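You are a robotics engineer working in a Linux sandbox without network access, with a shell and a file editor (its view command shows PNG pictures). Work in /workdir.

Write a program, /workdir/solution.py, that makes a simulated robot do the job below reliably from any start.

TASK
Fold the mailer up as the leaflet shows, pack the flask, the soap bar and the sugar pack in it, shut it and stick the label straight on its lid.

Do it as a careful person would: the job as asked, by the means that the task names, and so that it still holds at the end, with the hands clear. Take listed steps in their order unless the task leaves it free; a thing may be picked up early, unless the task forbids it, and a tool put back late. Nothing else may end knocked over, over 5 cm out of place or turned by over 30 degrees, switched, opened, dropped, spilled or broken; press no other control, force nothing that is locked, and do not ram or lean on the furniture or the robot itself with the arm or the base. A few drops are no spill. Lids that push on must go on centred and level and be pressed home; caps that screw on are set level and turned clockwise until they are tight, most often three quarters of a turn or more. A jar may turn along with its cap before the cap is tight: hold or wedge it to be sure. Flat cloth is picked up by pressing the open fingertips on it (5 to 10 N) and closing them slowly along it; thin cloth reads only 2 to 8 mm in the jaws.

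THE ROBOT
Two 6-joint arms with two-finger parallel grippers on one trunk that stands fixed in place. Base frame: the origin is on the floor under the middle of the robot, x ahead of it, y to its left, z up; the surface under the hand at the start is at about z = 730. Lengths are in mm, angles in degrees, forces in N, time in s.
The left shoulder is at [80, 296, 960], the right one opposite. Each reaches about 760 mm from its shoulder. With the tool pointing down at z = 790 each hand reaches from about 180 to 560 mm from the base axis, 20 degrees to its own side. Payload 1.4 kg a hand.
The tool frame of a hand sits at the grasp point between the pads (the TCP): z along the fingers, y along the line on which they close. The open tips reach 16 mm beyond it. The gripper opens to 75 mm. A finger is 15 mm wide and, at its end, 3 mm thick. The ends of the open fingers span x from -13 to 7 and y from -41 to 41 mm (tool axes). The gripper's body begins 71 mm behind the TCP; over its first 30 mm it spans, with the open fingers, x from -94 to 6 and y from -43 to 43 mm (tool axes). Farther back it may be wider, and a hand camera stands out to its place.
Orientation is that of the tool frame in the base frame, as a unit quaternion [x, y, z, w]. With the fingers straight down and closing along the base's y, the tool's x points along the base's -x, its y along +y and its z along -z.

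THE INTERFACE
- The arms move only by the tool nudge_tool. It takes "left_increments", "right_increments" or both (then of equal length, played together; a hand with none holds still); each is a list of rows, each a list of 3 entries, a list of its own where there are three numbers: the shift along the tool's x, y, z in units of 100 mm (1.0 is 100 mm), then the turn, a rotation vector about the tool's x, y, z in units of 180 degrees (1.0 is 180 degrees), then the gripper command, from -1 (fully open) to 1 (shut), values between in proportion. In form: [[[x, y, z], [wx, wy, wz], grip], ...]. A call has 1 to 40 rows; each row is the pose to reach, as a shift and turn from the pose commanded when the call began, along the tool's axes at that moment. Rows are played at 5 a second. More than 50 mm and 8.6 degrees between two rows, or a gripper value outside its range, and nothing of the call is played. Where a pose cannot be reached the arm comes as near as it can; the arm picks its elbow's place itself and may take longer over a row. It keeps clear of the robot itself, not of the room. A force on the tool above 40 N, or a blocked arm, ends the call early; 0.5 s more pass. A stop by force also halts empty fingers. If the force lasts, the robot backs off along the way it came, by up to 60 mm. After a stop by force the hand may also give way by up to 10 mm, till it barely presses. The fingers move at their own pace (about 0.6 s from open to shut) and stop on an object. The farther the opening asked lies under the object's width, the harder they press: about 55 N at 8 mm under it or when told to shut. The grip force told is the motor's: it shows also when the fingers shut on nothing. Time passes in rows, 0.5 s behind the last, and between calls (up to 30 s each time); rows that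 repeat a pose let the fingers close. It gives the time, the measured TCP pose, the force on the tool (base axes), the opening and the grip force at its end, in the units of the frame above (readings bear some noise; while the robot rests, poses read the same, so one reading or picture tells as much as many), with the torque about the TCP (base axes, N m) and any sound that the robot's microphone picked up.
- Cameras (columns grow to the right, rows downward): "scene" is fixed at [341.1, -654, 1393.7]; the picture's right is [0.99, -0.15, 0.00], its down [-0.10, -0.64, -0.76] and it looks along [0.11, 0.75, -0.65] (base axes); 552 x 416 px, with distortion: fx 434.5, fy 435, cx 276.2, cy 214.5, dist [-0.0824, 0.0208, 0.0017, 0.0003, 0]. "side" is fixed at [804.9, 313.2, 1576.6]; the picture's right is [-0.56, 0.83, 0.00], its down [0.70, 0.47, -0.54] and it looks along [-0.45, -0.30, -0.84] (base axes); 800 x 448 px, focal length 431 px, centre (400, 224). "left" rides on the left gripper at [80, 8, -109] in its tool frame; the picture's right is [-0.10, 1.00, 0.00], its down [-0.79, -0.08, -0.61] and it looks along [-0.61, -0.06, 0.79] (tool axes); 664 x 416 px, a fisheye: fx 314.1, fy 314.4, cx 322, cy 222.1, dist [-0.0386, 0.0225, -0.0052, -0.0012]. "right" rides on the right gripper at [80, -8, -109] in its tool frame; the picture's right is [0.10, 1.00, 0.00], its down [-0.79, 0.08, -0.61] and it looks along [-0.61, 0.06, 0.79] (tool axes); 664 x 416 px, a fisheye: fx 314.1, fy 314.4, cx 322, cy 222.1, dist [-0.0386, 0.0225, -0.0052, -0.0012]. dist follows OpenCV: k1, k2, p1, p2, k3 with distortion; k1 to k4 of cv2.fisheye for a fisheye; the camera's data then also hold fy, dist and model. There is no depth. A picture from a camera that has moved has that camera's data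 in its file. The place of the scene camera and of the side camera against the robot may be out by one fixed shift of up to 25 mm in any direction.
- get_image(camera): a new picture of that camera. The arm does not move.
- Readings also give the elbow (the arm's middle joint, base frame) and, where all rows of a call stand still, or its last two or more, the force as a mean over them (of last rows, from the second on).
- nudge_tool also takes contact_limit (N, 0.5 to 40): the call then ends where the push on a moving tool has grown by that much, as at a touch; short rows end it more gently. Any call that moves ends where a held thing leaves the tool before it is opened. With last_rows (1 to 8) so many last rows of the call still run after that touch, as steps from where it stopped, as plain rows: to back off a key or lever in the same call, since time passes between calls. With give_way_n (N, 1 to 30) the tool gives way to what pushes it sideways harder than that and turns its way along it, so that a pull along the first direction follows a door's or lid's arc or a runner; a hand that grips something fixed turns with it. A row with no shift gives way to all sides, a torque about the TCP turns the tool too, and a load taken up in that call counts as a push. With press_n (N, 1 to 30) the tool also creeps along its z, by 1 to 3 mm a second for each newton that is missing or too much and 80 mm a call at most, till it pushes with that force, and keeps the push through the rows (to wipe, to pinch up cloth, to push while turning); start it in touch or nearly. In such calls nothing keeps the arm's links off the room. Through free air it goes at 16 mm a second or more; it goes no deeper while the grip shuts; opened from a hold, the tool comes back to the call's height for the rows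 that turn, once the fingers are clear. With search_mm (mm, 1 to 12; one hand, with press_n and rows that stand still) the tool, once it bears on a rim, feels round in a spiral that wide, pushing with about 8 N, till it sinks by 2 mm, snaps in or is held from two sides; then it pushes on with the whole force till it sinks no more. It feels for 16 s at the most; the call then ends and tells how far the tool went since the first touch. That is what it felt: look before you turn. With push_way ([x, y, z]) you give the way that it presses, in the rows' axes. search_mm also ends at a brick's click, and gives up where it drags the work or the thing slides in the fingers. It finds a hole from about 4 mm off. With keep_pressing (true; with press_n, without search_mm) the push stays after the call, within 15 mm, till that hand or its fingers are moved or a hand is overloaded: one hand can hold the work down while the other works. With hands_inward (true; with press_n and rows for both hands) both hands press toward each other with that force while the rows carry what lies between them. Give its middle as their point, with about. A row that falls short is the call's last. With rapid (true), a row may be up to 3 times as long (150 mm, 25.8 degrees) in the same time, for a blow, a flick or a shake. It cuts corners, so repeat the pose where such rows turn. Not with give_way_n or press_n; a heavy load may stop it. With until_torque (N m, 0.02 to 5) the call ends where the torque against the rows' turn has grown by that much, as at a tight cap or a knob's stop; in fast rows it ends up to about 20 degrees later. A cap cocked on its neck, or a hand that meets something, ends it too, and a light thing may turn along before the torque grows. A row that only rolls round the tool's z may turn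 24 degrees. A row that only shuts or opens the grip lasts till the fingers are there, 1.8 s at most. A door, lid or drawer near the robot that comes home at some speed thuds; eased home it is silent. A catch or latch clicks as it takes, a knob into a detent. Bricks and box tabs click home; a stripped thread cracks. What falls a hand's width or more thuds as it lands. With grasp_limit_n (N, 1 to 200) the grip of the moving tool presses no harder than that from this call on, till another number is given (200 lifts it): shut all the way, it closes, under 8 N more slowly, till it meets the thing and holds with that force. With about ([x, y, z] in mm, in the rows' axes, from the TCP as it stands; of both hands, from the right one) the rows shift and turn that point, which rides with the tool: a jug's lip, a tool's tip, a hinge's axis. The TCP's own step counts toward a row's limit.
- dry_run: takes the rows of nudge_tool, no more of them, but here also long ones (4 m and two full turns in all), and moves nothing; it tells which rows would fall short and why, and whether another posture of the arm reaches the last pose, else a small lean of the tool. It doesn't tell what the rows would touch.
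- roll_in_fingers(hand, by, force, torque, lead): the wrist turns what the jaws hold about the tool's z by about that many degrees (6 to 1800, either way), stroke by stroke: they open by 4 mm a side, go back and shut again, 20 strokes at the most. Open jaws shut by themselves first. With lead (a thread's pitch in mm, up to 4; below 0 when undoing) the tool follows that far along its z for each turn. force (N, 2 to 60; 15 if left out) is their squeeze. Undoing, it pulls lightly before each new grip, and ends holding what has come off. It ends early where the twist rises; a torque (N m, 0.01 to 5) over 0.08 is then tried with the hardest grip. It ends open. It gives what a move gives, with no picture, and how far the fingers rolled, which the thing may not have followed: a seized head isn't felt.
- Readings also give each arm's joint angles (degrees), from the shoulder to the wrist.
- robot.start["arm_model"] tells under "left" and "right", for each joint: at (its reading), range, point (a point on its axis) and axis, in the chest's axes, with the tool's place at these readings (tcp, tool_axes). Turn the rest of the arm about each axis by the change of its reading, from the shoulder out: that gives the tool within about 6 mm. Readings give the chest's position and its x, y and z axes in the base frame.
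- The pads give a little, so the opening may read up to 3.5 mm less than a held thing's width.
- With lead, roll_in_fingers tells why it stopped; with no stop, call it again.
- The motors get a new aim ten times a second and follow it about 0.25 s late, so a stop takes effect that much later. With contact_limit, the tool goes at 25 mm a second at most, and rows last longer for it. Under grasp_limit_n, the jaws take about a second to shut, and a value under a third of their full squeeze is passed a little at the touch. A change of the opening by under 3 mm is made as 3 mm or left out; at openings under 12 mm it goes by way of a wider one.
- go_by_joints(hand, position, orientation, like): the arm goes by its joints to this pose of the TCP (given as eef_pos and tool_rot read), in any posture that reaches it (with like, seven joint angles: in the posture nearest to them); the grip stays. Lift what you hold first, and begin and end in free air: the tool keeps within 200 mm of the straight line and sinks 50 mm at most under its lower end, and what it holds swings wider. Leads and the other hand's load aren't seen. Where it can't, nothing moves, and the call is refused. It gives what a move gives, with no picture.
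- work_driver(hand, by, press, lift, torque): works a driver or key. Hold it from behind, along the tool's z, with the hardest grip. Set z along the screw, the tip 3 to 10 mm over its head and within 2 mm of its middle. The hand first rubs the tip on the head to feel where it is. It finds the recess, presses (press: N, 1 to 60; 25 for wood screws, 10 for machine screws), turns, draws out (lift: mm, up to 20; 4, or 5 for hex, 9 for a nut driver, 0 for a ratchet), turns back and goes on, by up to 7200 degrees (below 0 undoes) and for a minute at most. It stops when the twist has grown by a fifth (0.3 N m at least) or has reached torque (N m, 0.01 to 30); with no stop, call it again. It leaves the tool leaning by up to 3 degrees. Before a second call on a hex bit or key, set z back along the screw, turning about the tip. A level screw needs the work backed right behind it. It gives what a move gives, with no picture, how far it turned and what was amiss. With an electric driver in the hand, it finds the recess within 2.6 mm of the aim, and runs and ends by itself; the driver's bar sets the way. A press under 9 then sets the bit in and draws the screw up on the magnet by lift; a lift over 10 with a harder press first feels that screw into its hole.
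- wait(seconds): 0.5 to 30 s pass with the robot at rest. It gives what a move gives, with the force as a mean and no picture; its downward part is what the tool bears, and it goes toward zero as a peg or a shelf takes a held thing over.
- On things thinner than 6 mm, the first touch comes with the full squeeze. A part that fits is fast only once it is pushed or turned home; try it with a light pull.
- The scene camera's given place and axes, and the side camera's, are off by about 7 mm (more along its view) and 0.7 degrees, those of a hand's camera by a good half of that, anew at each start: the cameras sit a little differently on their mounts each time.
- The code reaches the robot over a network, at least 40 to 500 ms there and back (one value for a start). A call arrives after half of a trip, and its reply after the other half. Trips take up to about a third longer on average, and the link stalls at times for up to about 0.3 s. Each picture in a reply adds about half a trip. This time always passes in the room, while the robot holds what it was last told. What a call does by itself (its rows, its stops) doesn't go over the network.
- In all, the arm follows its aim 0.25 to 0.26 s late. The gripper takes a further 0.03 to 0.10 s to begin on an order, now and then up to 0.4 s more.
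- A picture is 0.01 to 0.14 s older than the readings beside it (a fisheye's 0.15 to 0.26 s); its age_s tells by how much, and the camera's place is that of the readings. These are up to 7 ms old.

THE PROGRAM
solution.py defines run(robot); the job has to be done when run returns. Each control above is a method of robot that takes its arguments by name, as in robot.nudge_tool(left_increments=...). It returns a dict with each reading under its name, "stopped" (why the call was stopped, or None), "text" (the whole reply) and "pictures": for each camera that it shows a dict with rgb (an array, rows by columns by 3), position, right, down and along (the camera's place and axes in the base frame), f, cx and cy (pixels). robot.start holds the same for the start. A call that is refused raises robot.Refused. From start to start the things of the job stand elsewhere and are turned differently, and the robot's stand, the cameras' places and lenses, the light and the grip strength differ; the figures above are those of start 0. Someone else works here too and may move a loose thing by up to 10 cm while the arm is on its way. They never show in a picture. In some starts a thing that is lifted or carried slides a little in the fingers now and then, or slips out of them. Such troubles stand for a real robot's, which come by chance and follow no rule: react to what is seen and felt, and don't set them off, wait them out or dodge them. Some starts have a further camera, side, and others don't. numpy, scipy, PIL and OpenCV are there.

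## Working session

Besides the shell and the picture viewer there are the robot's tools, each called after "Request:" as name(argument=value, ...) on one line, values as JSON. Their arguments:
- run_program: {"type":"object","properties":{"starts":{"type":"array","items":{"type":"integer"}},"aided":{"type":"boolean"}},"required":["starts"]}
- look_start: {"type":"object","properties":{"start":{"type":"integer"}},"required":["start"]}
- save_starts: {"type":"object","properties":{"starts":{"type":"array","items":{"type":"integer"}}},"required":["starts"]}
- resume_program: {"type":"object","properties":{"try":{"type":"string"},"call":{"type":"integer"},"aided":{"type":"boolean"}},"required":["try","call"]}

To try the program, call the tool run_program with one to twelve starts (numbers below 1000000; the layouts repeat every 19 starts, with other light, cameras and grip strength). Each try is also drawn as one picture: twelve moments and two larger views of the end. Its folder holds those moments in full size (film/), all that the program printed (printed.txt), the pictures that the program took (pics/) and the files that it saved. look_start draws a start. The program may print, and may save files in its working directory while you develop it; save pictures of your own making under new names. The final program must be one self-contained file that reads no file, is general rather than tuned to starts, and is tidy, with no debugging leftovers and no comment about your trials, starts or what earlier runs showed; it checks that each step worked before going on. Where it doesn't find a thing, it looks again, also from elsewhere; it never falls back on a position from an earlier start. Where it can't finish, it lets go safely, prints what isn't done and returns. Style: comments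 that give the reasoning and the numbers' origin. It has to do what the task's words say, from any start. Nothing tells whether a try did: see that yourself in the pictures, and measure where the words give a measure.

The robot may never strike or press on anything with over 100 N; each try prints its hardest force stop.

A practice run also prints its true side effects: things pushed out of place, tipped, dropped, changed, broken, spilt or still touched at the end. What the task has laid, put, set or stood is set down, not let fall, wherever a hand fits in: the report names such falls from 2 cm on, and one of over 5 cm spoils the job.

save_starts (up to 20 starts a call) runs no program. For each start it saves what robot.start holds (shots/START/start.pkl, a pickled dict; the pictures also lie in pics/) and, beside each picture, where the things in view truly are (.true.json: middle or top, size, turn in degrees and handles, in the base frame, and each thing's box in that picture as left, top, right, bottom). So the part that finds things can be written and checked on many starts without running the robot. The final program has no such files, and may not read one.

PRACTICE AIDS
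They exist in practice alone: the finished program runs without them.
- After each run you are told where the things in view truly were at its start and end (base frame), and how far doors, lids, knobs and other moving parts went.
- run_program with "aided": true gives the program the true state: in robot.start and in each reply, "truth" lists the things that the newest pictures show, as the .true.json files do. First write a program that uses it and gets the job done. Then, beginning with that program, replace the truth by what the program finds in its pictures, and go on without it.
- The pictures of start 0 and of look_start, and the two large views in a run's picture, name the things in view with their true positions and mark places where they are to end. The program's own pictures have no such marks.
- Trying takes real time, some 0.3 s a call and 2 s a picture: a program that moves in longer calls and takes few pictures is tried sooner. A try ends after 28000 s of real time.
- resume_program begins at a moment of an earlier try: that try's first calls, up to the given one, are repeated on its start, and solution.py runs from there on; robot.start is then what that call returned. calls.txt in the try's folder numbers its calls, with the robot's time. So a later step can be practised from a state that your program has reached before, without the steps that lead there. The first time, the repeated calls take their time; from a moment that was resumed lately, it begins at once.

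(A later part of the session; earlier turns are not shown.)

```bash
cd /workdir && cat src/fold.py
```

```text
# ---------------------------------------------------------------- folding

SIDES = {'left': -1, 'right': 1}        # the sign of the mailer's X


def cos(deg):
    return np.cos(np.radians(deg))


def sin(deg):
    return np.sin(np.radians(deg))


def upright(bearing, pitch=0.0, lean=0.0):
    """A hand's orientation in the mailer's frame. Its camera side points to this bearing (0 is X) and is
    lowered by pitch; lean then tips the whole hand about that bearing, to the right as seen along it."""
    return rot('z', bearing) @ rot('x', lean) @ rot('y', pitch) @ np.diag([1.0, -1.0, -1.0])


def sprung(peak):
    """The angle at which a crease comes to rest after it has been folded this far (measured on this card)."""
    return max(0.58 * (peak - 11), 0)


class Folder(Bot):
    """The steps that fold the blank."""

    def at(self, p, R, point=TIP):
        """The hand's pose with this point of the tool at p; p and R are in the mailer's frame."""
        return self.tracker.M @ pose(p, R) @ pose(-np.asarray(point, float))

    def against(self, name, angles, spot, R):
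        """The pose in which the shut fingers just touch a panel's outer face, their tips at this spot of it."""
        P = panel_poses(self.tracker.M, {**self.tracker.angles, **angles})[name]
        T = pose(apply(P, [*spot, 0]), self.tracker.M[:3, :3] @ R) @ pose(-TIP)
        points = apply(inv(P) @ T, both(FINGER, 0))
        return pose(-points[inside(PANELS[name].outline, points), 2].max() * P[:3, 2]) @ T

    def rate(self, hand, keys, beside=None, cards=None):
        """How well a hand fits these poses and openings: 1 with room to spare, below 0 not at all."""
        arm, worst = self.arms[hand], 1.0
        for key in keys:
            worst = min(worst, (arm.leeway(arm.solve(key[0], 0)) - 1.5) / 10)
        for key, card in zip(keys, cards or [None] * len(keys)):
            if worst > -0.5:
                worst = min(worst, self.spare(self.posture(hand, *key), beside, card, touching=True) / 15)
        return worst

    def choose(self, options, rating, what):
        """The first of the options that is about as good as the best."""
        scores = []
        for option in options:
            scores.append(rating(*option))
            if scores[-1] > 0.8:
                break
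        if max(scores) < -0.25:
            raise Failure(f'no hand can get at {what}')
        return options[int(np.argmax(scores))]

    # ------------------------------------------------------------ one hand folds a panel that lies on the table

    def prise_pose(self, name, along, way, pitch, behind, tilt, opening, height=2):
        """The inner fingertip on the parent panel, `behind` the crease, with the hand tilted about it."""
        panel = PANELS[name]
        R = upright(np.degrees(np.arctan2(*way * panel.axis[1::-1])), pitch, way * tilt)
        tip = [5 if pitch else 0, -np.sign(R[:, 1] @ panel.out) * opening / 2, 16]
        return self.at(panel.at * [1, 1, 0] - behind * panel.out + along * panel.axis + height * UP, R, tip), tip

    def prise_plan(self, name, peak, tilt):
        """Where the inner finger stands, and the steps of one pass: tilt, jaw opening there, opening asked."""
        panel, rest = PANELS[name], max(self.tracker.angles[name], 0)
        length = ((panel.outline - panel.at[:2]) @ panel.out[:2]).max()
        # The jaws open 75 mm; 5 mm are left beside the edge. The panel stops where its edge meets the inner pad.
        behind = max(min(70 - length * cos(rest), length * cos(180 - peak + tilt) / cos(tilt) + 3), 7)
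        peak = min(peak, 180 + tilt - np.degrees(np.arccos(behind * cos(tilt) / length)))
        shut = (CARD + behind * sin(peak)) / sin(180 - peak + tilt)
        edge, high = behind + length * cos(rest), length * sin(rest)
        # Under about 36 degrees to the jaws' line the edge sticks to the pad and is lifted by the tilt alone;
        # beyond that it slides up the pad as the jaws close.
        if rest > 36:
            # The tilt comes before the closing: near the crease the outer tip would need so much force that the inner one slid.
            wide = behind * cos(tilt) + np.sqrt(max((0.7 * length) ** 2 - (behind * sin(tilt)) ** 2, 0))
            steps = [(0, min(edge, behind + 14), 0), (tilt, wide, 0), (tilt, shut, 0)]
        else:
            rise = min(high + behind * sin(tilt), length)
            slant = np.degrees(np.arcsin(rise / length))
            steps = [(0 if rest > 8 else -3, edge, 18), (tilt, behind * cos(tilt) + length * cos(slant) - 2, 14)]
            if slant > 38 and peak > tilt + slant:
                steps.append((tilt, shut, 0))
            else:
                peak = tilt + slant
        return behind, steps, peak

    def prise_options(self, name):
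        middle = (PANELS[name].outline @ PANELS[name].axis[:2]).mean()
        alongs = {'front': (55, -55, 85, -85, 28, -28), 'left inner': (0, 8, -8), 'right inner': (0, 8, -8)}
        return [(hand, along, way, pitch, tilt) for tilt, pitch in ((45, 30), (38, 30), (38, 15), (30, 30), (30, 15), (30, 0))
                for hand in (HANDS[::-1] if 'right' in name else HANDS)
                for along in alongs.get(name, [np.sign(middle) * 86]) for way in (1, -1)]

    def rate_prise(self, name, peak, card, hand, along, way, pitch, tilt):
        behind, steps, _ = self.prise_plan(name, peak, tilt)
        keys = []
        for angle, width, height in ((0, 75, 2), (*steps[-1][:2], 2), (0, 75, 80)):
            T, tip = self.prise_pose(name, along, way, pitch, behind, angle, width, height)
            keys.append((T, width, tip if height == 2 else None))
        return self.rate(hand, keys, cards=[card] * 3) - (45 - tilt) / 100

    def prise(self, name, peak):
        """One pass: press the parent panel with one fingertip and bring the panel up with the other finger."""
        card = self.card({name: 0})
        hand, along, way, pitch, tilt = self.choose(
            self.prise_options(name), lambda *option: self.rate_prise(name, peak, card, *option), f'the {name} panel')
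        behind, steps, peak = self.prise_plan(name, peak, tilt)

        def place(*state):
            return self.prise_pose(name, along, way, pitch, behind, *state)

        self.park(other(hand))
        self.travel(hand, place(0, 75, 80)[0], 75)
        self.look(hand)
        T, tip = place(steps[0][0], 75)
        self.creep(hand, T, 36 * UP)
        self.go(hand, T, push=PRESS, point=tip)
        for k, (angle, width, squeeze) in enumerate(steps):
            T, tip = place(angle, width)
            self.go(hand, T, opening=[width - squeeze], push=PRESS, point=tip, grasp_limit_n=14,
                    speed=10 if squeeze and k else 5, hold=1 if k else 5)
        if peak > 120:
            self.read(self.robot.wait(seconds=3))           # the longer a crease is held, the more of it stays
        T, tip = place(tilt / 2, 75)
        self.go(hand, place(tilt, max(width, 50))[0], T, opening=[max(width, 50), 75], push=PRESS / 2, point=tip, speed=8, hold=0)
        self.go(hand, place(10, 75, 10)[0], place(0, 75, 80)[0])
        self.look(hand, moved=8, changed={name: sprung(peak)})

    def fold_flat(self, name, least, peak):
        """Fold a panel, pass by pass, till it stays at the least angle or more."""
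        for _ in range(12):
            if self.tracker.angles[name] >= least:
                return
            self.prise(name, peak)
        raise Failure(f'the {name} panel does not stay up')

    # ------------------------------------------------------------ pinching a panel that stands

    def pinch_pose(self, name, spot, heading, flip, angles=None):
        """The pads on this spot of a panel, with the fingers pointing along this heading in the flat blank.
        Flip (1 or -1) picks the side of the camera."""
        P = panel_poses(self.tracker.M, {**self.tracker.angles, **(angles or {})})[name]
        y, z = np.array([0, 0, flip]), np.array([cos(heading), sin(heading), 0])
        return P @ pose([*spot, CARD / 2], np.array([np.cross(y, z), y, z]).T) @ pose([0, 0, -8])

    def pinch(self, hand, place, opening=40, force=55, back=65, aside=0):
        """Close the jaws on card at the pose that place() gives once the hand has had a look.
        For card that leans, they come in this far aside, along the mailer's X."""
        self.travel(hand, place() @ pose([0, 0, -back]), opening)
        self.look(hand, moved=2)
        T = place()
        self.creep(hand, pose(aside * self.tracker.M[:3, 0]) @ T, -50 * T[:3, 2])
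        self.go(hand, T, opening=[0], grasp_limit_n=force, speed=10, hold=4)
        if self.arms[hand].width < 1:
            raise Failure(f'the {hand} hand has missed the card')

    def let_go(self, hand, opening=35, back=65):
        T = self.arms[hand].true_pose(self.arms[hand].goal, 0)
        self.go(hand, T, opening=[opening], speed=10)
        self.go(hand, T @ pose([0, 0, -back]))

    def hold_front(self, holder):
        """Hold the front wall, and by it the blank, at the holder's own end."""
        s = SIDES[holder]

        def place(X, pitch):
            return self.pinch_pose('front', (s * X, -104), 90 + s * pitch, -s)

        def rating(*option):
            return self.rate(holder, [(place(*option), 40), (place(*option) @ pose([0, 0, -65]), 40)], cards=[self.card()] * 2)

        option = self.choose([(72, 34), (72, 26), (72, 18)], rating, 'the front wall')
        self.park(other(holder))
        self.pinch(holder, lambda: place(*option))

    def fold_front_ear(self, side):
        """The shut fingers sweep the ear round. The wall is held, or it would tip inwards and jam the ear on the floor."""
        name, s = side + ' front ear', SIDES[side]

        def path(bearing, pitch):
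            R = upright(-90 + s * bearing, pitch)
            return [self.against(name, {name: angle}, (s * 136, -98), R) for angle in (-25, 0, 25, 50, 75, 100, 125, 155, 185)]

        def rating(*option):
            poses = path(*option)
            return self.rate(side, [(T, 0) for T in poses[::2] + [pose(45 * UP) @ poses[0]]], self.posture(other(side)))

        option = self.choose([(bearing, pitch) for pitch in (30, 15) for bearing in (90, 60, 120, 30)], rating, f'the {name}')
        self.travel(side, pose(45 * UP) @ path(*option)[0], 0)
        self.look(side, moved=3)
        poses = path(*option)
        self.go(side, poses[0], hold=0)
        self.go(side, *poses[1:], speed=8, hold=15)
        self.go(side, *poses[-2:1:-1], pose(50 * UP) @ poses[2], speed=12)
        self.look(side, moved=3, changed={name: sprung(172)})

    def swing_side(self, side, X, opening, start, *stops):
        """Pinch a side's inner wall at this distance from the middle and lead the side through these sets of
        angles (outer wall, top strip, inner wall). Start gives the set at which it is taken."""
        chain, s = [f'{side} {part}' for part in ('outer', 'top', 'inner')], SIDES[side]

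        def place(pitch, angles):
            return self.pinch_pose(chain[2], (s * X, 0), 90 + s * (90 - pitch), s, dict(zip(chain, angles)))

        def first(pitch):
            return place(pitch, start(*[self.tracker.angles[name] for name in chain]))

        def rating(pitch):
            keys = [(first(pitch) @ pose([0, 0, -80]), opening), (first(pitch), opening)] + [(place(pitch, stop), 3) for stop in stops]
            return self.rate(side, keys, self.posture(other(side)))

        pitch, = self.choose([(10,), (25,), (0,)], rating, f'the {side} side')
        self.pinch(side, lambda: first(pitch), opening, 55, 80)
        last = start(*[self.tracker.angles[name] for name in chain])
        for stop in stops:
            self.go(side, *[place(pitch, row) for row in np.linspace(last, stop, 6)[1:]], speed=8, hold=8,
                    push=-5 * UP if stop[0] < 10 else None)
            last = stop
        self.let_go(side, opening, 80)

    def crease_side(self, side):
        """Swing a side up once, so that a finger can get under it. Then break the crease of the narrow top strip,
        which else stays straight while the soft one beside it takes the bend, and the tabs miss their slots."""
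        chain = [f'{side} {part}' for part in ('outer', 'top', 'inner')]
        self.swing_side(side, 210, 30, lambda *rest: rest, (95, 0, 5), (45, 0, 15))
        self.look(side, moved=4, changed=dict(zip(chain, (42, 0, 25))))
        # The pads now cover the inner wall and the strip, and 3 mm more; the table backs the outer wall.
        self.swing_side(side, 171, 44, lambda outer, top, inner: (outer, top + inner / 2, 0), (4, 105, 0), (85, 30, 0), (45, 45, 0))
        self.look(side, moved=4, changed=dict(zip(chain, (40, 45, 10))))

    def raise_back(self, holder):
        """Swing the back wall up by its standing ears. A wrist turns through only half of the way, and the lid's
        weight would tip the blank if it were let go, so the hands take turns. The holder stays."""
        for hand, start, end in ((other(holder), 0, 52), (holder, 46, 87)):
            s, name = SIDES[hand], hand + ' back ear'

            def place(slant, ear, angle):
                return self.pinch_pose(name, (s * 138, 86), 90 + s * (90 + slant), s, {name: ear, 'back': angle})

            def rating(slant, ear):
                T = place(slant, ear, start)
                return self.rate(hand, [(T @ pose([0, 0, -65]), 30), (T, 30), (place(slant, ear, end), 3)],
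                                 self.posture(other(hand)), [self.card(), self.card(), self.card({'back': end})])

            grip = self.choose([(start + more, ear) for ear in (90, 86) for more in (0, -5, 5, -10)], rating, f'the {name}')
            self.pinch(hand, lambda: place(*grip, self.tracker.angles['back']), 36, aside=s * 45 * cos(self.tracker.angles[name]))
            if hand == holder:
                self.let_go(other(hand), 25)
            M, now = self.tracker.M, self.tracker.angles['back']
            goal = self.site if hand == holder else M
            self.go(hand, *[between(M, goal, t) @ inv(M) @ place(*grip, now + t * (end - now)) for t in np.linspace(0, 1, 7)[1:]],
                    speed=8, push=-2 * UP)
            self.tracker.put(goal)
            self.look(other(holder), moved=8, changed={'back': end - 2, name: grip[1]})

    def ears_pose(self, side, pitch, Z=21):
        return self.at([SIDES[side] * 100, 9, Z], upright(-90, pitch))

    def hold_ears(self, side):
        """The ends of a side's two ears meet. One pinch across both holds the front and the back wall."""
        def rating(pitch):
            T = self.ears_pose(side, pitch)
            return self.rate(side, [(T @ pose([0, 0, -80]), 44), (T, 44)], self.posture(other(side)), [self.card()] * 2)

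        pitch, = self.choose([(40,), (35,), (30,)], rating, f'the {side} ears')
        self.pinch(side, lambda: self.ears_pose(side, pitch), 40, 12, 80, -7 * SIDES[side])
        self.go(side, self.ears_pose(side, pitch), grasp_limit_n=25)
        self.let_go(other(side), 30, 90)
        T = self.ears_pose(side, pitch, 12)
        self.go(side, T, push=-12 * UP, hold=8, grasp_limit_n=10)
        self.go(side, T, push=-8 * UP, grasp_limit_n=55)

    # ------------------------------------------------------------ rolling a side

    # The two fingertips' way, as distance from the box's middle and height: the leading one pushes the side up
    # and then folds the inner wall over and down, the other keeps the outer wall upright.
    ROLL = (((180, 80), (223, 19)), ((117, 81), (160, 20)), ((101, 86), (143, 26)), ((91, 93), (129, 39)), ((80, 90), (115, 45)),
            ((71, 82), (101, 44)), ((62, 66), (102, 34)), ((70, 42), (106, 30)), ((86, 31), (106, 29)), ((93, 20), (105, 20)), ((94, 12), (105, 12)))

    def roll_path(self, side, pitch, Y):
        s, keys = SIDES[side], []
        for lead, trail in self.ROLL:
            across = np.subtract(trail, lead)
            lean = 90 - np.degrees(np.arctan2(across[0], -across[1]))
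            X, Z = lead + across / 2
            keys.append((self.at([s * X, Y, Z], upright(-90, pitch, -s * lean)), float(np.linalg.norm(across))))
        return keys

    def roll(self, side):
        def rating(*option):
            keys = self.roll_path(side, *option)
            return self.rate(side, [keys[k] for k in (1, 5, 7, 9)], self.posture(other(side)), [None] * 2 + [self.card({side + ' outer': 90})] * 2)

        option = self.choose([(30, -5), (20, -20), (35, 5)], rating, f'the {side} side')
        T, opening = self.roll_path(side, *option)[0]
        self.travel(side, T @ pose([0, 0, -25]), opening)
        self.look(side, moved=3)
        for k, (T, opening) in enumerate(self.roll_path(side, *option)):
            self.go(side, T, opening=[opening], speed=6, grasp_limit_n=30, push=-3 * UP if k > 5 else None)
```

```bash
cd /workdir && cat src/bot.py
```

```text
# ---------------------------------------------------------------- moving

UP = np.array([0, 0, 1.0])
PRESS = -12.5 * UP      # N; with the card's friction of 0.35 it holds the blank against the creases' 3 N
LEVERS = (8, 8, 7, 5, 4, 2.5)       # about how far the hand moves (mm) for a degree of each joint


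class Stopped(Failure):
    """The robot ended a move early."""


def other(hand):
    return HANDS[hand == 'left']


class Bot:
    """Moves the hands along true poses, making up for the arms' errors, softness and friction."""

    def __init__(self, robot):
        self.robot = robot
        self.arms = {hand: Arm(robot.start, hand) for hand in HANDS}
        self.tracker = Tracker(self.arms)
        self.things = {}            # name: Block
        self.read(robot.start)

    def read(self, reply):
        self.reply = reply
        for arm in self.arms.values():
            arm.take_reading(reply)

    def anchor(self, hand):
        """Rows count from the robot's last command, which is not known at the start or after a stop.
        A move by the joints, to where the hand already is, sets it."""
        arm = self.arms[hand]
        T = arm.read_pose(arm.goal)
        self.robot.go_by_joints(hand=hand, position=T[:3, 3].tolist(), like=np.insert(arm.goal, 2, 0).tolist(),
                                orientation=Rotation.from_matrix(T[:3, :3]).as_quat().tolist())
        arm.told, arm.adrift = arm.goal, False
        self.read(self.robot.wait(seconds=0.5))

    def picture(self, name, data=None):
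        picture = Picture(data or self.robot.get_image(camera=name)['pictures'][name])
        if name in HANDS:
            picture.q, picture.way = self.arms[name].q, self.arms[name].way
        picture.T = self.tracker.camera(name, picture)[0]
        return picture

    def look(self, name, moved=0, changed=None):
        """Take a picture and bring the mailer's state up to date. It may have moved by about so many mm,
        and these creases are now expected at these angles."""
        picture = self.picture(name)
        self.tracker.loosen(moved, changed or {})
        return self.tracker.observe(name, picture)

    def send(self, hand, table, carrying=False, **options):
        """Play rows of commanded joint angles and opening, split where they pass the robot's 50 mm and 8.6 degrees."""
        arm = self.arms[hand]
        table = np.vstack([[*arm.told, arm.opening], table])
        poses = [arm.read_pose(row[:6]) for row in table]
        parts = [int(np.divide(gap(A, B), (45, 7.5)).max()) + 1 for A, B in zip(poses, poses[1:])]
        at = np.concatenate([i + np.arange(1, n + 1) / n for i, n in enumerate(parts)])
        table = np.array([np.interp(at, np.arange(len(table)), column) for column in table.T]).T
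        back, rows = inv(poses[0]), []
        for row in table[:40]:
            step = untwist(back @ arm.read_pose(row[:6]))
            rows.append([(step[:3] / 100).tolist(), (step[3:] / 180).tolist(), 1 - row[6] / 37.5])
        self.read(self.robot.nudge_tool(**{hand + '_increments': rows}, **options))
        stopped = self.reply['stopped'] or ''
        number = re.search(r'row (\d+)', stopped)
        done = int(number[1]) if number else len(rows)
        arm.told, arm.opening = table[done - 1, :6], float(table[done - 1, 6])
        if stopped or 'out of reach' in self.reply['text']:
            arm.told, arm.adrift = arm.q, True          # the robot now holds the pose that it has got to
            # Card that slides along the pads also counts as a thing that has left the tool.
            if carrying or 'left the tool' not in stopped:
                arm.goal, arm.push = arm.q, np.zeros(6)
                raise Stopped(f'the {hand} hand was stopped ({stopped or "out of reach"})')
            done -= 1
        if done < len(table):
            self.send(hand, table[done:], carrying, **options)

    def follow(self, hand, joints, openings, push=None, point=TIP, hold=2, **options):
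        """Run through these joint angles, each command ahead by the joint's friction lag. The joints are
        springs, so a push (N, at this point of the tool) is made by commanding them further still."""
        arm = self.arms[hand]
        commands, reached = [], arm.q
        for k, q in enumerate(joints):
            way = np.clip((q - reached) / 0.15, -1, 1)
            reached = np.where(np.abs(way) == 1, q, reached)
            share = min((k + 1) / min(len(joints), 4), 1)
            wanted = np.zeros(6) if push is None else arm.give(q, np.asarray(push, float), point)
            command = q + way * np.where(way > 0, arm.lag[1], arm.lag[0]) + (1 - share) * arm.push + share * wanted
            commands.append(np.clip(command, arm.range[:, 0] + 0.5, arm.range[:, 1] - 0.5))
        arm.goal, arm.push = joints[-1], wanted
        table = np.c_[commands, openings]
        self.send(hand, np.vstack([table] + [table[-1:]] * hold), **options)

    def go(self, hand, *path, opening=None, speed=20, **options):
        """Lead the hand through these poses in straight lines; speed is in mm per row (5 rows a second).
        The opening is one value, set at once, or a list with a value for each pose."""
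        arm = self.arms[hand]
        path = [arm.true_pose(arm.goal, 0), *path]
        opening = arm.opening if opening is None else opening
        stops = [opening] * len(path) if np.isscalar(opening) else [arm.opening, *opening]
        joints, openings = [], []
        for A, B, a, b in zip(path, path[1:], stops, stops[1:]):
            length, angle = gap(A, B)
            count = int(max(length / speed, abs(b - a) / speed, angle / min(5, speed / 2))) + 1
            if len(path) == 2 and (arm.push.any() or options.get('push') is not None):
                count = max(count, 4)
            for t in np.arange(1, count + 1) / count:
                joints.append(arm.solve(between(A, B, t)))
                openings.append(a + t * (b - a))
        worst = min(joints, key=arm.leeway)
        if arm.leeway(worst) < -2:
            raise Failure(f'the {hand} hand cannot reach that far (joints {worst.round()})')
        self.follow(hand, joints, openings, **options)

    def creep(self, hand, T, back):
        """Come to a pose in two equal legs from `back` away; the first shows how far each joint trails here."""
        arm = self.arms[hand]
        self.go(hand, pose(back) @ T, hold=0)
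        before = arm.goal
        self.go(hand, pose(np.divide(back, 2)) @ T, speed=6)
        for j in np.flatnonzero(np.abs(arm.goal - before) > 0.4):
            forward = arm.goal[j] > before[j]
            arm.lag[int(forward), j] = np.clip((arm.told[j] - arm.q[j]) * (1 if forward else -1), 0.2, 2)
        self.go(hand, T, speed=6)

    # ------------------------------------------------------------ keeping clear

    def posture(self, hand, T=None, opening=None, tip=None):
        """An arm's balls, as commanded and as they truly are: now, or with its hand at T and, if a tip
        is given, pressing down with it."""
        arm = self.arms[hand]
        if T is None:
            return balls(arm, arm.told, arm.opening), placed(arm, arm.goal, arm.opening)[1]
        q = arm.solve(T, 0)
        read, true = placed(arm, q, opening, T)
        return read if tip is None else balls(arm, q + arm.give(q, PRESS, tip), opening), true

    def spare(self, body, beside=None, card=None, touching=False, but=()):
        """The room (mm) that an arm has beyond what it needs: from the robot's stand, the table, the things
        on it, the other arm (beside) and the card (a k-d tree). Touching lets the fingers off the last and the table."""
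        read, true = body
        free = true[2 * len(ROUGH_FINGER):] if touching else true
        room = [np.maximum(read[:, 0] - PLATFORM[0], read[:, 2] - PLATFORM[1]) - read[:, 3], free[:, 2] - free[:, 3] - TABLE - 8]
        room += [thing.distance(true[:, :3]) - true[:, 3] - 8 for name, thing in self.things.items() if name not in but]
        if beside is not None:
            room += [distance(read, beside[0]) - GUARD, distance(true, beside[1]) - 15]
        if card is not None:
            room.append(card.query(free[:, :3], distance_upper_bound=120)[0] - free[:, 3] - (4 if touching else 12))
        return min(np.min(r) for r in room)

    def card(self, angles=None, M=None):
        return cKDTree(card_points(self.tracker.M if M is None else M, {**self.tracker.angles, **(angles or {})}))

    def travel(self, hand, T, opening=None, but=(), speed=30):
        """Go to T through free air, by the joints, round whatever is in the way."""
        arm = self.arms[hand]
        if arm.adrift:
            self.anchor(hand)
        opening = arm.opening if opening is None else opening
        start, end = arm.goal, arm.solve(T)
        if arm.leeway(end) < -2:
            raise Failure(f'the {hand} hand cannot reach that far (joints {end.round()})')
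        beside, card, wide = self.posture(other(hand)), self.card(), max(opening, arm.opening)

        def spare(q):
            return self.spare(placed(arm, q, wide), beside, card, but=but)

        def steps(a, b, size):
            return np.linspace(a, b, int(np.abs((b - a) * LEVERS).max() / size) + 2)[1:]

        def raised(q, by):
            return arm.solve(pose([0, 0, by]) @ arm.true_pose(q, 0))

        def routes():
            yield []
            for by in (40, 90, 150):
                yield from ([raised(start, by)], [raised(end, by)], [raised(start, by), raised(end, by)])
            chance = np.random.default_rng(0)
            for k in range(400):
                ways = [raised(q, chance.uniform(0, 120)) + chance.normal(0, 5 + k / 20, 6) for q in (start, end)]
                yield ways if k % 2 else [sum(ways) / 2]

        def needed(q):
            # Where the hand starts or ends close to something, the way must lead straight off it.
            return min([0] + [room + 0.2 * np.abs((q - at) * LEVERS).max() for at, room in ends]) - 2

        ends = [(q, spare(q)) for q in (start, end)]
        for ways in routes():
            stops = [start, *ways, end]
            if all(arm.leeway(q) > 0 for q in ways) and all(
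                    spare(q) > needed(q) for a, b in zip(stops, stops[1:]) for q in steps(a, b, 15)):
                joints = np.vstack([steps(a, b, speed) for a, b in zip(stops, stops[1:])])
                return self.follow(hand, list(joints), [opening] * len(joints))
        raise Failure(f'the {hand} hand finds no free way')

    def park(self, hand):
        T = pose([310, 380 if hand == 'left' else -380, 970], DOWN)
        if gap(T, self.arms[hand].true_pose())[0] > 30:
            self.travel(hand, T)
```

Request:
resume_program(try="057_start12", call=421, aided=true)

```text
start 12: the program ran to its end; ended at 1213 s after 57 calls; force stops 0; side effects: po box right side is still touched; po box right roll is still touched; po box right inner is still touched; po box left side is still touched; po box left inner is still touched; picture: runs/058_start12/film.png
truly, at the start (base frame, mm): mailer middle [333.0, 29.0, 731.0], turned -96.0 degrees; flask middle [311.0, 352.0, 740.0], turned 73.0 degrees; mailer inside top [337.0, 28.0, 733.0], turned -96.0 degrees; soap bar middle [614.0, 364.0, 740.0], turned 105.0 degrees; sugar pack middle [465.0, 290.0, 740.0], turned -25.0 degrees; label middle [519.0, -341.0, 805.0], turned -88.0 degrees; mailer left inner wall middle [355.0, 231.0, 731.0], turned to 0.0 degrees (shut 90.0, open 0.0); mailer right front ear middle [231.0, -87.0, 731.0], turned to -0.0 degrees (shut 90.0, open 0.0); mailer right outer wall middle [318.0, -106.0, 731.0], turned to -0.0 degrees (shut 90.0, open 0.0); mailer front wall middle [243.0, 38.0, 731.0], turned to 0.0 degrees (shut 90.0, open 0.0); mailer left wall top middle [351.0, 197.0, 731.0], turned to 0.0 degrees (shut 90.0, open 0.0); mailer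 right wall top middle [315.0, -140.0, 731.0], turned to 0.0 degrees (shut 90.0, open 0.0); mailer right inner wall middle [311.0, -174.0, 731.0], turned to 0.0 degrees (shut 90.0, open 0.0); mailer left outer wall middle [347.0, 163.0, 731.0], turned to -0.0 degrees (shut 90.0, open 0.0); mailer right back ear middle [408.0, -106.0, 731.0], turned to 0.0 degrees (shut 90.0, open 0.0); mailer back wall middle [423.0, 19.0, 731.0], turned to -0.0 degrees (shut 90.0, open 0.0)
truly, at the end (base frame, mm): mailer middle [380.0, 11.0, 731.0], turned -90.0 degrees; flask middle [311.0, 352.0, 740.0], turned 73.0 degrees; mailer inside top [384.0, 11.0, 733.0], turned -90.0 degrees; soap bar middle [614.0, 364.0, 740.0], turned 105.0 degrees; sugar pack middle [465.0, 290.0, 740.0], turned -25.0 degrees; label middle [519.0, -341.0, 805.0], turned -88.0 degrees; mailer left outer wall middle [380.0, 114.0, 763.0], turned to 90.3 degrees (shut 90.0, open 0.0); mailer left inner wall middle [380.0, 108.0, 766.0], turned to 116.6 degrees (shut 90.0, open 0.0); mailer right inner wall middle [379.0, -77.0, 794.0], turned to 105.6 degrees (shut 90.0, open 0.0); mailer left front ear middle [348.0, 111.0, 761.0], turned to 89.9 degrees (shut 90.0, open 0.0); mailer right outer wall middle [379.0, -100.0, 762.0], turned to 76.2 degrees (shut 90.0, open 0.0); mailer right wall top middle [379.0, -107.0, 796.0], turned to 7.8 degrees (shut 90.0, open 0.0); mailer right front ear middle [347.0, -88.0, 761.0], turned to 90.5 degrees (shut 90.0, open 0.0); mailer right back ear middle [416.0, -79.0, 764.0], turned to 111.6 degrees (shut 90.0, open 0.0); mailer left wall top middle [380.0, 111.0, 796.0], turned to 63.2 degrees (shut 90.0, open 0.0); mailer left back ear middle [416.0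, 111.0, 764.0], turned to 89.9 degrees (shut 90.0, open 0.0)
truly, parts that move: mailer left inner wall turns from 90 (shut) to 0 (open) degrees: 0 at the start, 0 to 121.6 on the way, 116.6 at the end; mailer right front ear turns from 90 (shut) to 0 (open) degrees: -0 at the start, -0 to 98.6 on the way, 90.5 at the end; mailer right outer wall turns from 90 (shut) to 0 (open) degrees: -0 at the start, -0 to 76.2 on the way, 76.2 at the end; mailer front wall turns from 90 (shut) to 0 (open) degrees: 0 at the start, 0 to 91.2 on the way, 91.1 at the end; mailer left wall top turns from 90 (shut) to 0 (open) degrees: 0 at the start, 0 to 76.5 on the way, 63.2 at the end; mailer right wall top turns from 90 (shut) to 0 (open) degrees: 0 at the start, -5.5 to 62.4 on the way, 7.8 at the end; mailer right inner wall turns from 90 (shut) to 0 (open) degrees: 0 at the start, 0 to 105.6 on the way, 105.6 at the end; mailer left outer wall turns from 90 (shut) to 0 (open) degrees: -0 at the start, -0 to 90.4 on the way, 90.3 at the end
```

```bash
cd /workdir && cat src/arm.py src/shape.py src/track.py
```

```text
# ---------------------------------------------------------------- the arms

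# What lies between a motor reading and the true pose of hand and camera: name, number of values,
# their spread. The task gives "some millimetres and mostly 2 to 6 degrees" for their sum.
ARM_ERRORS = (('zero', 6, (1.5, 1.5, 1.5, 3, 3, 3)),     # joint zeros, degrees
              ('gain', 6, 0.7),                          # degrees per radian of travel
              ('sag', 6, (0.01, 0.05, 0.1, 0.6, 0.6, 0.01)),   # degrees per N m of gravity
              ('play', 6, 0.07),                         # degrees behind the motor, beyond 0.1
              ('foot', 6, (6, 6, 4, 0.8, 0.8, 0.01)),    # the arm's mount on the trunk
              ('links', 4, 1.2),                         # mm
              ('mount', 6, (3, 3, 4, 0.4, 0.4, 0.4)))    # the camera on the hand
STIFFNESS = np.array([80, 80, 80, 10, 10, 10])            # N m per radian, from force against lag
STRAIGHT = np.array([0, 0, 90, 0, 90, 0.0])               # upper arm upright, the rest pointing ahead
ARM_SPREAD = np.concatenate([np.broadcast_to(s, n) for _, n, s in ARM_ERRORS])
ARM_SPLIT = np.cumsum([n for _, n, _ in ARM_ERRORS])[:-1]


class Arm:
    """Kinematics of one arm, and what it was last told and last read."""
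    USED = [0, 1, 3, 4, 5, 6]       # the model's third joint is a dummy

    def __init__(self, start, hand):
        self.hand = hand
        model = start['arm_model'][hand]
        chest = np.array(start['chest position'], float)
        self.at = np.array(model['at'])[self.USED]
        self.range = np.array(model['range'])[self.USED]
        self.point = np.array(model['point'])[self.USED] + chest
        self.axis = unit(np.array(model['axis'])[self.USED])
        self.home = pose(model['tcp'] + chest, Rotation.from_matrix(np.array(model['tool_axes']).T).as_matrix())
        self.lens = inv(self.home) @ Picture(start['pictures'][hand]).given
        self.errors = np.zeros(len(ARM_SPREAD))
        self.q = self.at.copy()             # motor readings
        self.told = self.at.copy()          # the command, as joint angles
        self.adrift = True                  # the command is only roughly known
        self.goal = self.at.copy()          # where the last move was meant to end
        self.way = np.zeros(6)              # which way each joint last ran
        # How far each joint stays behind its command, running backwards and forwards (degrees).
        self.lag = np.array([[0.45, 1.55, 1.05, 0.75, 0.78, 0.7], [0.45, 1.25, 0.75, 0.75, 0.78, 0.7]])
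        self.opening = self.width = 75.0
        self.squeeze = 0.0
        self.push = np.zeros(6)             # the part of the command that only makes force
        self.straight = self.chain(STRAIGHT)

    def chain(self, q):
        T = np.eye(4)
        points, axes = np.empty((6, 3)), np.empty((6, 3))
        for j in range(6):
            points[j] = T[:3, :3] @ self.point[j] + T[:3, 3]
            axes[j] = T[:3, :3] @ self.axis[j]
            T = T @ turn_about(self.point[j], self.axis[j], q[j] - self.at[j])
        return T @ self.home, points, axes

    def read_pose(self, q):
        """The pose that the robot itself reckons for these joint angles."""
        return self.chain(q)[0]

    def true_pose(self, q=None, way=None, errors=None):
        q = self.q if q is None else q
        way = self.way if way is None else way
        zero, gain, sag, play, foot, links, _ = np.split(self.errors if errors is None else errors, ARM_SPLIT)
        T, p, a = self.chain(q)
        # Rough link weights (N) are enough: they only shape the sag, whose size is fitted.
        weights = np.array([0, 12, 10, 4.5, 4, 7.5])
        centres = np.array([p[0], (p[1] + p[2]) / 2, (p[2] + p[3]) / 2, p[4], p[5], apply(T, [-38, 0, -100])])
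        arms = (np.cumsum((weights[:, None] * centres)[::-1], 0)[::-1] - np.cumsum(weights[::-1])[::-1, None] * p) / 1000
        torque = arms[:, 0] * a[:, 1] - arms[:, 1] * a[:, 0]
        T, p, a = self.chain(q + zero + gain * np.radians(q - self.at) + sag * torque - (0.1 + play) * way)
        T[:3, 3] += links[:3] @ unit(p[2:5] - p[1:4]) + links[3] * a[1]
        return pose(p[0]) @ twist(foot) @ pose(-p[0]) @ T

    def camera(self, q=None, way=None, errors=None):
        errors = self.errors if errors is None else errors
        return self.true_pose(q, way, errors) @ self.lens @ twist(errors[-6:])

    def give(self, q, force, point):
        """How far the command has to lie beyond q (degrees) for this point of the tool to exert this force."""
        T, p, a = self.chain(q)
        return np.degrees(np.cross(a, apply(T, point) - p) @ force / 1000 / STIFFNESS)

    def inverse(self, T):
        """Joint angles of the faultless arm for pose T, in closed form: a turning base, three
        parallel joints, and two wrist joints whose axes cross."""
        T0, p, a = self.straight
        wrist = np.array([p[4, 0], p[4, 1], p[5, 2]])
        w = apply(T, apply(inv(T0), wrist)) - p[0]
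        bearing = np.degrees(np.arctan2(w[1], w[0]))
        R = rot('z', -bearing) @ T[:3, :3] @ T0[:3, :3].T
        dip, swing = np.arctan2(-R[2, 0], R[0, 0]), np.arcsin(np.clip(R[1, 0], -1, 1))
        roll = np.arctan2(-R[1, 2], R[1, 1])
        # In the arm's plane, as complex numbers: forwards is real, upwards imaginary.
        upper, fore, last = [complex(d[0], d[2]) for d in (p[2] - p[1], p[3] - p[2], wrist - p[3])]
        to = complex(np.hypot(w[0], w[1]) - (p[1, 0] - p[0, 0]), w[2] - (p[1, 2] - p[0, 2])) - last * np.exp(-1j * dip)
        cosine = (abs(to) ** 2 - abs(upper) ** 2 - abs(fore) ** 2) / (2 * abs(upper * fore))
        bend = np.arccos(np.clip(cosine, -1, 1)) - 3 * max(cosine - 1, 0)
        elbow = bend - np.angle(upper / fore)
        shoulder = np.angle((upper + fore * np.exp(-1j * elbow)) / to)
        q = np.degrees([np.radians(bearing) * a[0, 2], shoulder, elbow, dip - shoulder - elbow, swing * a[4, 2], roll * a[5, 0]])
        return wrap(q) + STRAIGHT

    def solve(self, T, rounds=3):
        """Motor angles that truly give pose T; they may lie beyond the joints' ranges."""
        wanted = self.inverse(T)
        q = wanted - self.errors[:6]
        for _ in range(rounds if self.leeway(q) > -10 else 0):
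            q = q + wrap(wanted - self.inverse(self.true_pose(q, 0)))
        return q

    def leeway(self, q):
        """Degrees to the nearest joint limit, less the friction lead; the elbow is straight at 14."""
        return min((q - self.range[:, 0]).min() - 2, (self.range[:, 1] - q).min() - 2, q[2] - 24)

    def take_reading(self, reply):
        q = np.array(reply[self.hand + '_joint angles'], float)[self.USED]
        self.way = np.clip(self.way + (q - self.q) / 0.15, -1, 1)
        self.q = q
        self.width = reply[self.hand + '_grip_width']
        self.squeeze = reply[self.hand + '_grip_force']
        self.force = np.array(reply[self.hand + '_force'], float)


# ---------------------------------------------------------------- the room that an arm takes

def lattice(corners, step):
    """Points all over the skin of the solid whose eight corners are given, as a 2 x 2 x 2 array."""
    corners = np.reshape(corners, (2, 2, 2, 3)).astype(float)
    counts = [int(np.linalg.norm(np.diff(corners, axis=k), axis=-1).max() / step) + 2 for k in range(3)]
    u, v, w = [np.c_[1 - t, t] for t in (np.linspace(0, 1, n) for n in counts)]
    points = np.einsum('ai,bj,ck,ijkd->abcd', u, v, w, corners)
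    skin = np.ones(counts, bool)
    skin[1:-1, 1:-1, 1:-1] = False
    return points[skin]


def slab(a, b, step):
    """The solid between two rectangles, each given as z, x from, x to, y from, y to."""
    return lattice([[x, y, z] for z, x0, x1, y0, y1 in (a, b) for x in (x0, x1) for y in (y0, y1)], step)


def finger(step):
    """One finger with its pad at y = 0 (tool axes); measured in the hands' pictures of each other."""
    sections = ((16, -6, 6, 0, 2.5), (-2, -20, 6, 0, 5.5), (-36, -55, 7, 0, 19), (-55, -90, 7, 0, 27))
    return np.vstack([slab(a, b, step * k) for a, b, k in zip(sections, sections[1:], (1, 1.6, 2.2))])


def both(points, opening):
    return np.vstack([(points + [0, opening / 2, 0]) * [1, side, 1] for side in (-1, 1)])


FINGER, ROUGH_FINGER = finger(2.5), finger(9)
PALM = slab((-60, -94, 6, -40, 40), (-85, -94, 6, -43, 43), 18)
PLATFORM = 168, 900         # the robot keeps its arms ahead of or above these, for its own stand
GUARD = 35                  # and it keeps them this far apart


def rod(a, b, radius):
    n = int(np.linalg.norm(np.subtract(a, b)) / max(radius * 0.7, 8)) + 2
    return np.linspace([*a, radius], [*b, radius], n)


def balls(arm, q, opening):
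    """The arm as balls (x, y, z, radius), fingers first, where its motors read it to be."""
    tool, p, axes = arm.chain(q)
    eye = arm.lens[:3, 3]
    hand = np.vstack([np.pad(np.vstack([both(ROUGH_FINGER, opening), PALM]), ((0, 0), (0, 1))),
                      rod([-44, 0, -100], [-44, 0, -170], 30), rod([-20, 0, -125], eye + [0, 0, -14], 6),
                      rod(eye + [5, 0, -7], eye + [8, 0, -11], 16)])
    hand[:, :3] = apply(tool, hand[:, :3])
    wrist = apply(tool, [-44, 0, -166])
    along = unit(p[3] - p[2])
    knuckle = p[2] + 55 * along + 50 * np.cross(along, axes[2])       # the forearm is cranked upwards
    return np.vstack([hand, rod(wrist, p[4] + unit(p[4] - wrist) * 8, 42), rod(p[4], p[3], 34),
                      rod(p[3], knuckle, 38), rod(knuckle, p[2], 42)])


def placed(arm, q, opening, T=None):
    """The arm's balls where the motors read them, and where they truly are."""
    read = balls(arm, q, opening)
    T = arm.true_pose(q, 0) if T is None else T
    return read, np.c_[apply(T @ inv(arm.read_pose(q)), read[:, :3]), read[:, 3]]


def distance(a, b):
    """The least gap between two sets of balls."""
    return (cdist(a[:, :3], b[:, :3]) - a[:, 3:] - b[:, 3]).min()


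class Block:
    """Something that stands on the table: its pose (middle of its underside) and size."""

    def __init__(self, T, size):
        self.T, self.size = T, np.array(size, float)

    def distance(self, points):
        beyond = np.abs(apply(inv(self.T), points) - [0, 0, self.size[2] / 2]) - self.size / 2
        return np.linalg.norm(np.maximum(beyond, 0), axis=-1) + np.minimum(beyond.max(-1), 0)


def make_grids(step=9):
    grids = {}
    for k, (name, panel) in enumerate(PANELS.items()):
        low, high = panel.outline.min(0), panel.outline.max(0)
        grid = np.mgrid[low[0] + 2:high[0]:step, low[1] + 2:high[1]:step].reshape(2, -1).T
        grid = np.vstack([grid[inside(panel.outline, grid)], EDGE_AT[EDGE_PANEL == k]])
        grids[name] = np.c_[grid, np.full(len(grid), CARD / 2)]
    return grids


GRIDS = make_grids()


def card_points(M, angles, names=PANELS):
    poses = panel_poses(M, angles)
    return np.vstack([apply(poses[name], GRIDS[name]) for name in names])


# ---------------------------------------------------------------- following the mailer in pictures

def profiles(image, uv, normals, offsets):
    """Image values along a line through each pixel."""
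    grid = (uv[:, None] + normals[:, None] * offsets[None, :, None]).astype(np.float32)
    return cv2.remap(image, grid[..., 0], grid[..., 1], cv2.INTER_LINEAR, borderMode=cv2.BORDER_REPLICATE)


CARD_COLOUR = np.array([190, 161, 117], np.float32)      # lit card, after white balance


def balance(picture, pts):
    """White-balance a picture on the card, which is expected at most of these points."""
    uv, ok = picture.project(pts)
    colours = cv2.blur(picture.rgb, (3, 3))[uv[ok, 1].astype(int), uv[ok, 0].astype(int)] + 1.0
    warmth = np.log(colours[:, 0] / colours[:, 2])
    # Whatever the cast, card is this warm; table and hands are 0.4 colder than the card.
    colours = colours[(warmth > 0.2) & (warmth < 0.75) & (colours[:, 1] > 50)]
    gains = np.ones(3)
    if len(colours) > 20:
        colours = colours[colours[:, 1] >= np.median(colours[:, 1])]
        gains = CARD_COLOUR / np.median(colours, 0)
    picture.colour = picture.rgb * gains.astype(np.float32)


class Tracker:
    """A Kalman filter over the arms' errors, the fixed cameras' errors and the mailer's state."""

    def __init__(self, arms):
        self.arms = arms
        spreads = {'left': ARM_SPREAD, 'right': ARM_SPREAD,
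                   'scene': [14, 14, 16, 0.7, 0.7, 0.7], 'side': [14, 14, 16, 0.7, 0.7, 0.7],
                   'mailer': [30, 30, 0.01, 0.01, 0.01, 6] + [0.01] * len(CREASES)}
        ends = np.cumsum([len(s) for s in spreads.values()])
        self.block = {name: np.arange(end - len(s), end) for (name, s), end in zip(spreads.items(), ends)}
        self.x = np.zeros(ends[-1])
        self.P = np.diag(np.concatenate(list(spreads.values())) ** 2)

    @staticmethod
    def unpack(y):
        M = pose([y[0], y[1], TABLE + y[2]], rot('z', y[5]) @ from_rotvec(np.radians([y[3], y[4], 0])))
        return M, dict(zip(CREASES, y[6:]))

    @property
    def M(self):
        return self.unpack(self.x[self.block['mailer']])[0]

    @property
    def angles(self):
        return self.unpack(self.x[self.block['mailer']])[1]

    def expect(self, index, value, spread):
        """Forget what was known of one number of the state."""
        self.P[index, :] = self.P[:, index] = 0
        self.P[index, index] = spread ** 2
        self.x[index] = value

    def put(self, M):
        """The mailer has been moved to this pose."""
        self.x[self.block['mailer'][[0, 1, 5]]] = *M[:2, 3], np.degrees(np.arctan2(M[1, 0], M[0, 0]))

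    def loosen(self, moved, changed):
        mailer = self.block['mailer']
        self.P[mailer[[0, 1, 5]], mailer[[0, 1, 5]]] += np.array([moved, moved, moved / 2]) ** 2
        for crease, angle in changed.items():
            self.expect(mailer[6 + CREASES.index(crease)], angle, 8)

    def camera(self, name, picture):
        """The camera's expected pose, and how it changes with the state."""
        block = self.block[name]
        H = np.zeros((6, len(self.x)))
        if name in HANDS:
            def place(errors):
                return self.arms[name].camera(picture.q, picture.way, errors)
        else:
            def place(errors):
                return picture.given @ twist(errors)
        C = place(self.x[block])
        for i, step in zip(block, np.eye(len(block)) * 0.01):
            H[:, i] = untwist(inv(C) @ place(self.x[block] + step)) / 0.01
        return C, H

    def edge_points(self, y, C, chosen, height):
        """Border points in the camera's frame; y holds the camera's correction and the mailer's state."""
        poses = np.array(list(panel_poses(*self.unpack(y[6:])).values()))
        T = (inv(C @ twist(y[:6])) @ poses)[EDGE_PANEL[chosen]]
        return np.einsum('nij,nj->ni', T[:, :3], np.c_[EDGE_AT[chosen], height, np.ones(len(chosen))])

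    def outline(self, y, C, picture):
        """The border points that should stand against something other than card."""
        poses = panel_poses(*self.unpack(y[6:]))
        T = np.array(list(poses.values()))[EDGE_PANEL]
        camera = C @ twist(y[:6])
        eye = camera[:3, 3]
        above = np.einsum('ni,ni->n', eye - T[:, :3, 3], T[:, :3, 2]) > CARD / 2
        height = np.where(above, CARD, 0)
        pts = np.einsum('nij,nj->ni', T[:, :3], np.c_[EDGE_AT, height, np.ones(len(T))])
        out = np.einsum('nij,nj->ni', T[:, :3, :2], EDGE_OUT)
        uv, ok = picture.project(pts, camera)
        along = unit(picture.project(pts + np.cross(out, T[:, :3, 2]), camera)[0] - uv)
        normal = np.c_[along[:, 1], -along[:, 0]]
        normal *= np.sign(np.einsum('ni,ni->n', picture.project(pts + out, camera)[0] - uv, normal))[:, None]
        reach = np.linalg.norm(pts - eye, axis=1)
        ok &= first_hit(poses, eye, pts - out * 0.5)[0] > reach - 6
        ok &= first_hit(poses, eye, eye + picture.rays(uv + 2.5 * normal) @ camera[:3, :3].T)[1] < 0
        chosen = np.flatnonzero(ok)
        return chosen, height[chosen], uv[chosen], normal[chosen]

    @staticmethod
    def find_edges(picture, uv, normal, reach):
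        """Offsets (px) along the normals to the nearest strong step from card to something else."""
        limit = np.ceil(reach.max()) + 3
        s = np.arange(-limit, limit + 0.1, 0.5)
        colour = profiles(picture.colour, uv, normal, s)
        red, green, blue = np.moveaxis(colour, -1, 0)
        warmth = (red - blue) / (red + blue + 20)
        drop = -2 * gaussian_filter1d(red - 1.1 * blue, 1.5, axis=1, order=1)
        good = (np.roll(warmth, 5, 1) > 0.16) & (np.roll(warmth, -4, 1) < 0.14) & (np.abs(s) <= reach[:, None])
        good &= (np.roll(green, -6, 1) > 62) | (reach[:, None] < 4)
        score = np.where(good, drop, 0) * np.exp(-0.5 * (s / reach[:, None]) ** 2)
        k = np.clip(score.argmax(1), 1, len(s) - 2)
        i = np.arange(len(k))
        a, b, c = drop[i, k - 1], drop[i, k], drop[i, k + 1]
        return s[k] + 0.5 * np.clip(0.5 * (a - c) / np.minimum(a - 2 * b + c, -1e-6), -1, 1), score[i, k] > 3

    def observe(self, name, picture):
        """Fit the model to one picture and take the result into the state. Returns the points that fit."""
        C, H = self.camera(name, picture)
        picture.T = C
        T = np.array(list(panel_poses(self.M, self.angles).values()))[EDGE_PANEL]
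        balance(picture, np.einsum('nij,nj->ni', T[:, :3, :2], EDGE_AT - 20 * EDGE_OUT) + T[:, :3, 3])
        mailer = self.block['mailer']
        H = np.vstack([H, np.eye(len(self.x))[mailer]])
        y0 = np.r_[np.zeros(6), self.x[mailer]]
        prior = H @ self.P @ H.T
        if name in HANDS:
            prior[:6, :6] += np.diag([0.4] * 3 + [0.1] * 3) ** 2      # what the arm model leaves over
        firmness = np.linalg.inv(prior)
        y, spread = y0.copy(), prior
        for shrink in (1, 0.6, 0.35, 0.2, 0.1, 0.05, 0.02, 0, 0):
            chosen, height, uv, normal = self.outline(y, C, picture)
            if len(chosen) < 10:
                return 0
            J = np.array([np.einsum('ni,ni->n', picture.pixels(self.edge_points(y + d, C, chosen, height))[0] - uv, normal)
                          for d in np.eye(len(y)) * 0.01]).T / 0.01
            doubt = np.sqrt(np.einsum('ni,ij,nj->n', J, prior, J))
            reach = np.clip(2 * shrink * np.minimum(doubt, 22), 2, 44)
            offset, found = self.find_edges(picture, uv, normal, reach)
            step = np.zeros(len(y))
            for _ in range(6):
                # Neighbouring points share their errors, so each counts as if it were 1 px uncertain.
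                weight = found / (1 + ((offset - J @ step) / (reach / 4)) ** 2) / (reach / 2) ** 2
                spread = np.linalg.inv(J.T @ (J * weight[:, None]) + firmness)
                step = spread @ (J.T @ (weight * offset) - firmness @ (y - y0))
            y = y + step
        fitting = int(np.sum(found & (np.abs(offset - J @ step) < 1)))
        picture.T = C @ twist(y[:6])
        picture.fit = (fitting, len(chosen), (y - y0) @ firmness @ (y - y0), y[:6])
        if fitting < 0.3 * len(chosen):
            return 0
        gain = self.P @ H.T @ firmness
        self.x += gain @ (y - y0)
        self.P -= gain @ (prior - spread) @ gain.T
        self.P = (self.P + self.P.T) / 2
        for hand in HANDS:
            self.arms[hand].errors = self.x[self.block[hand]]
        return fitting
```

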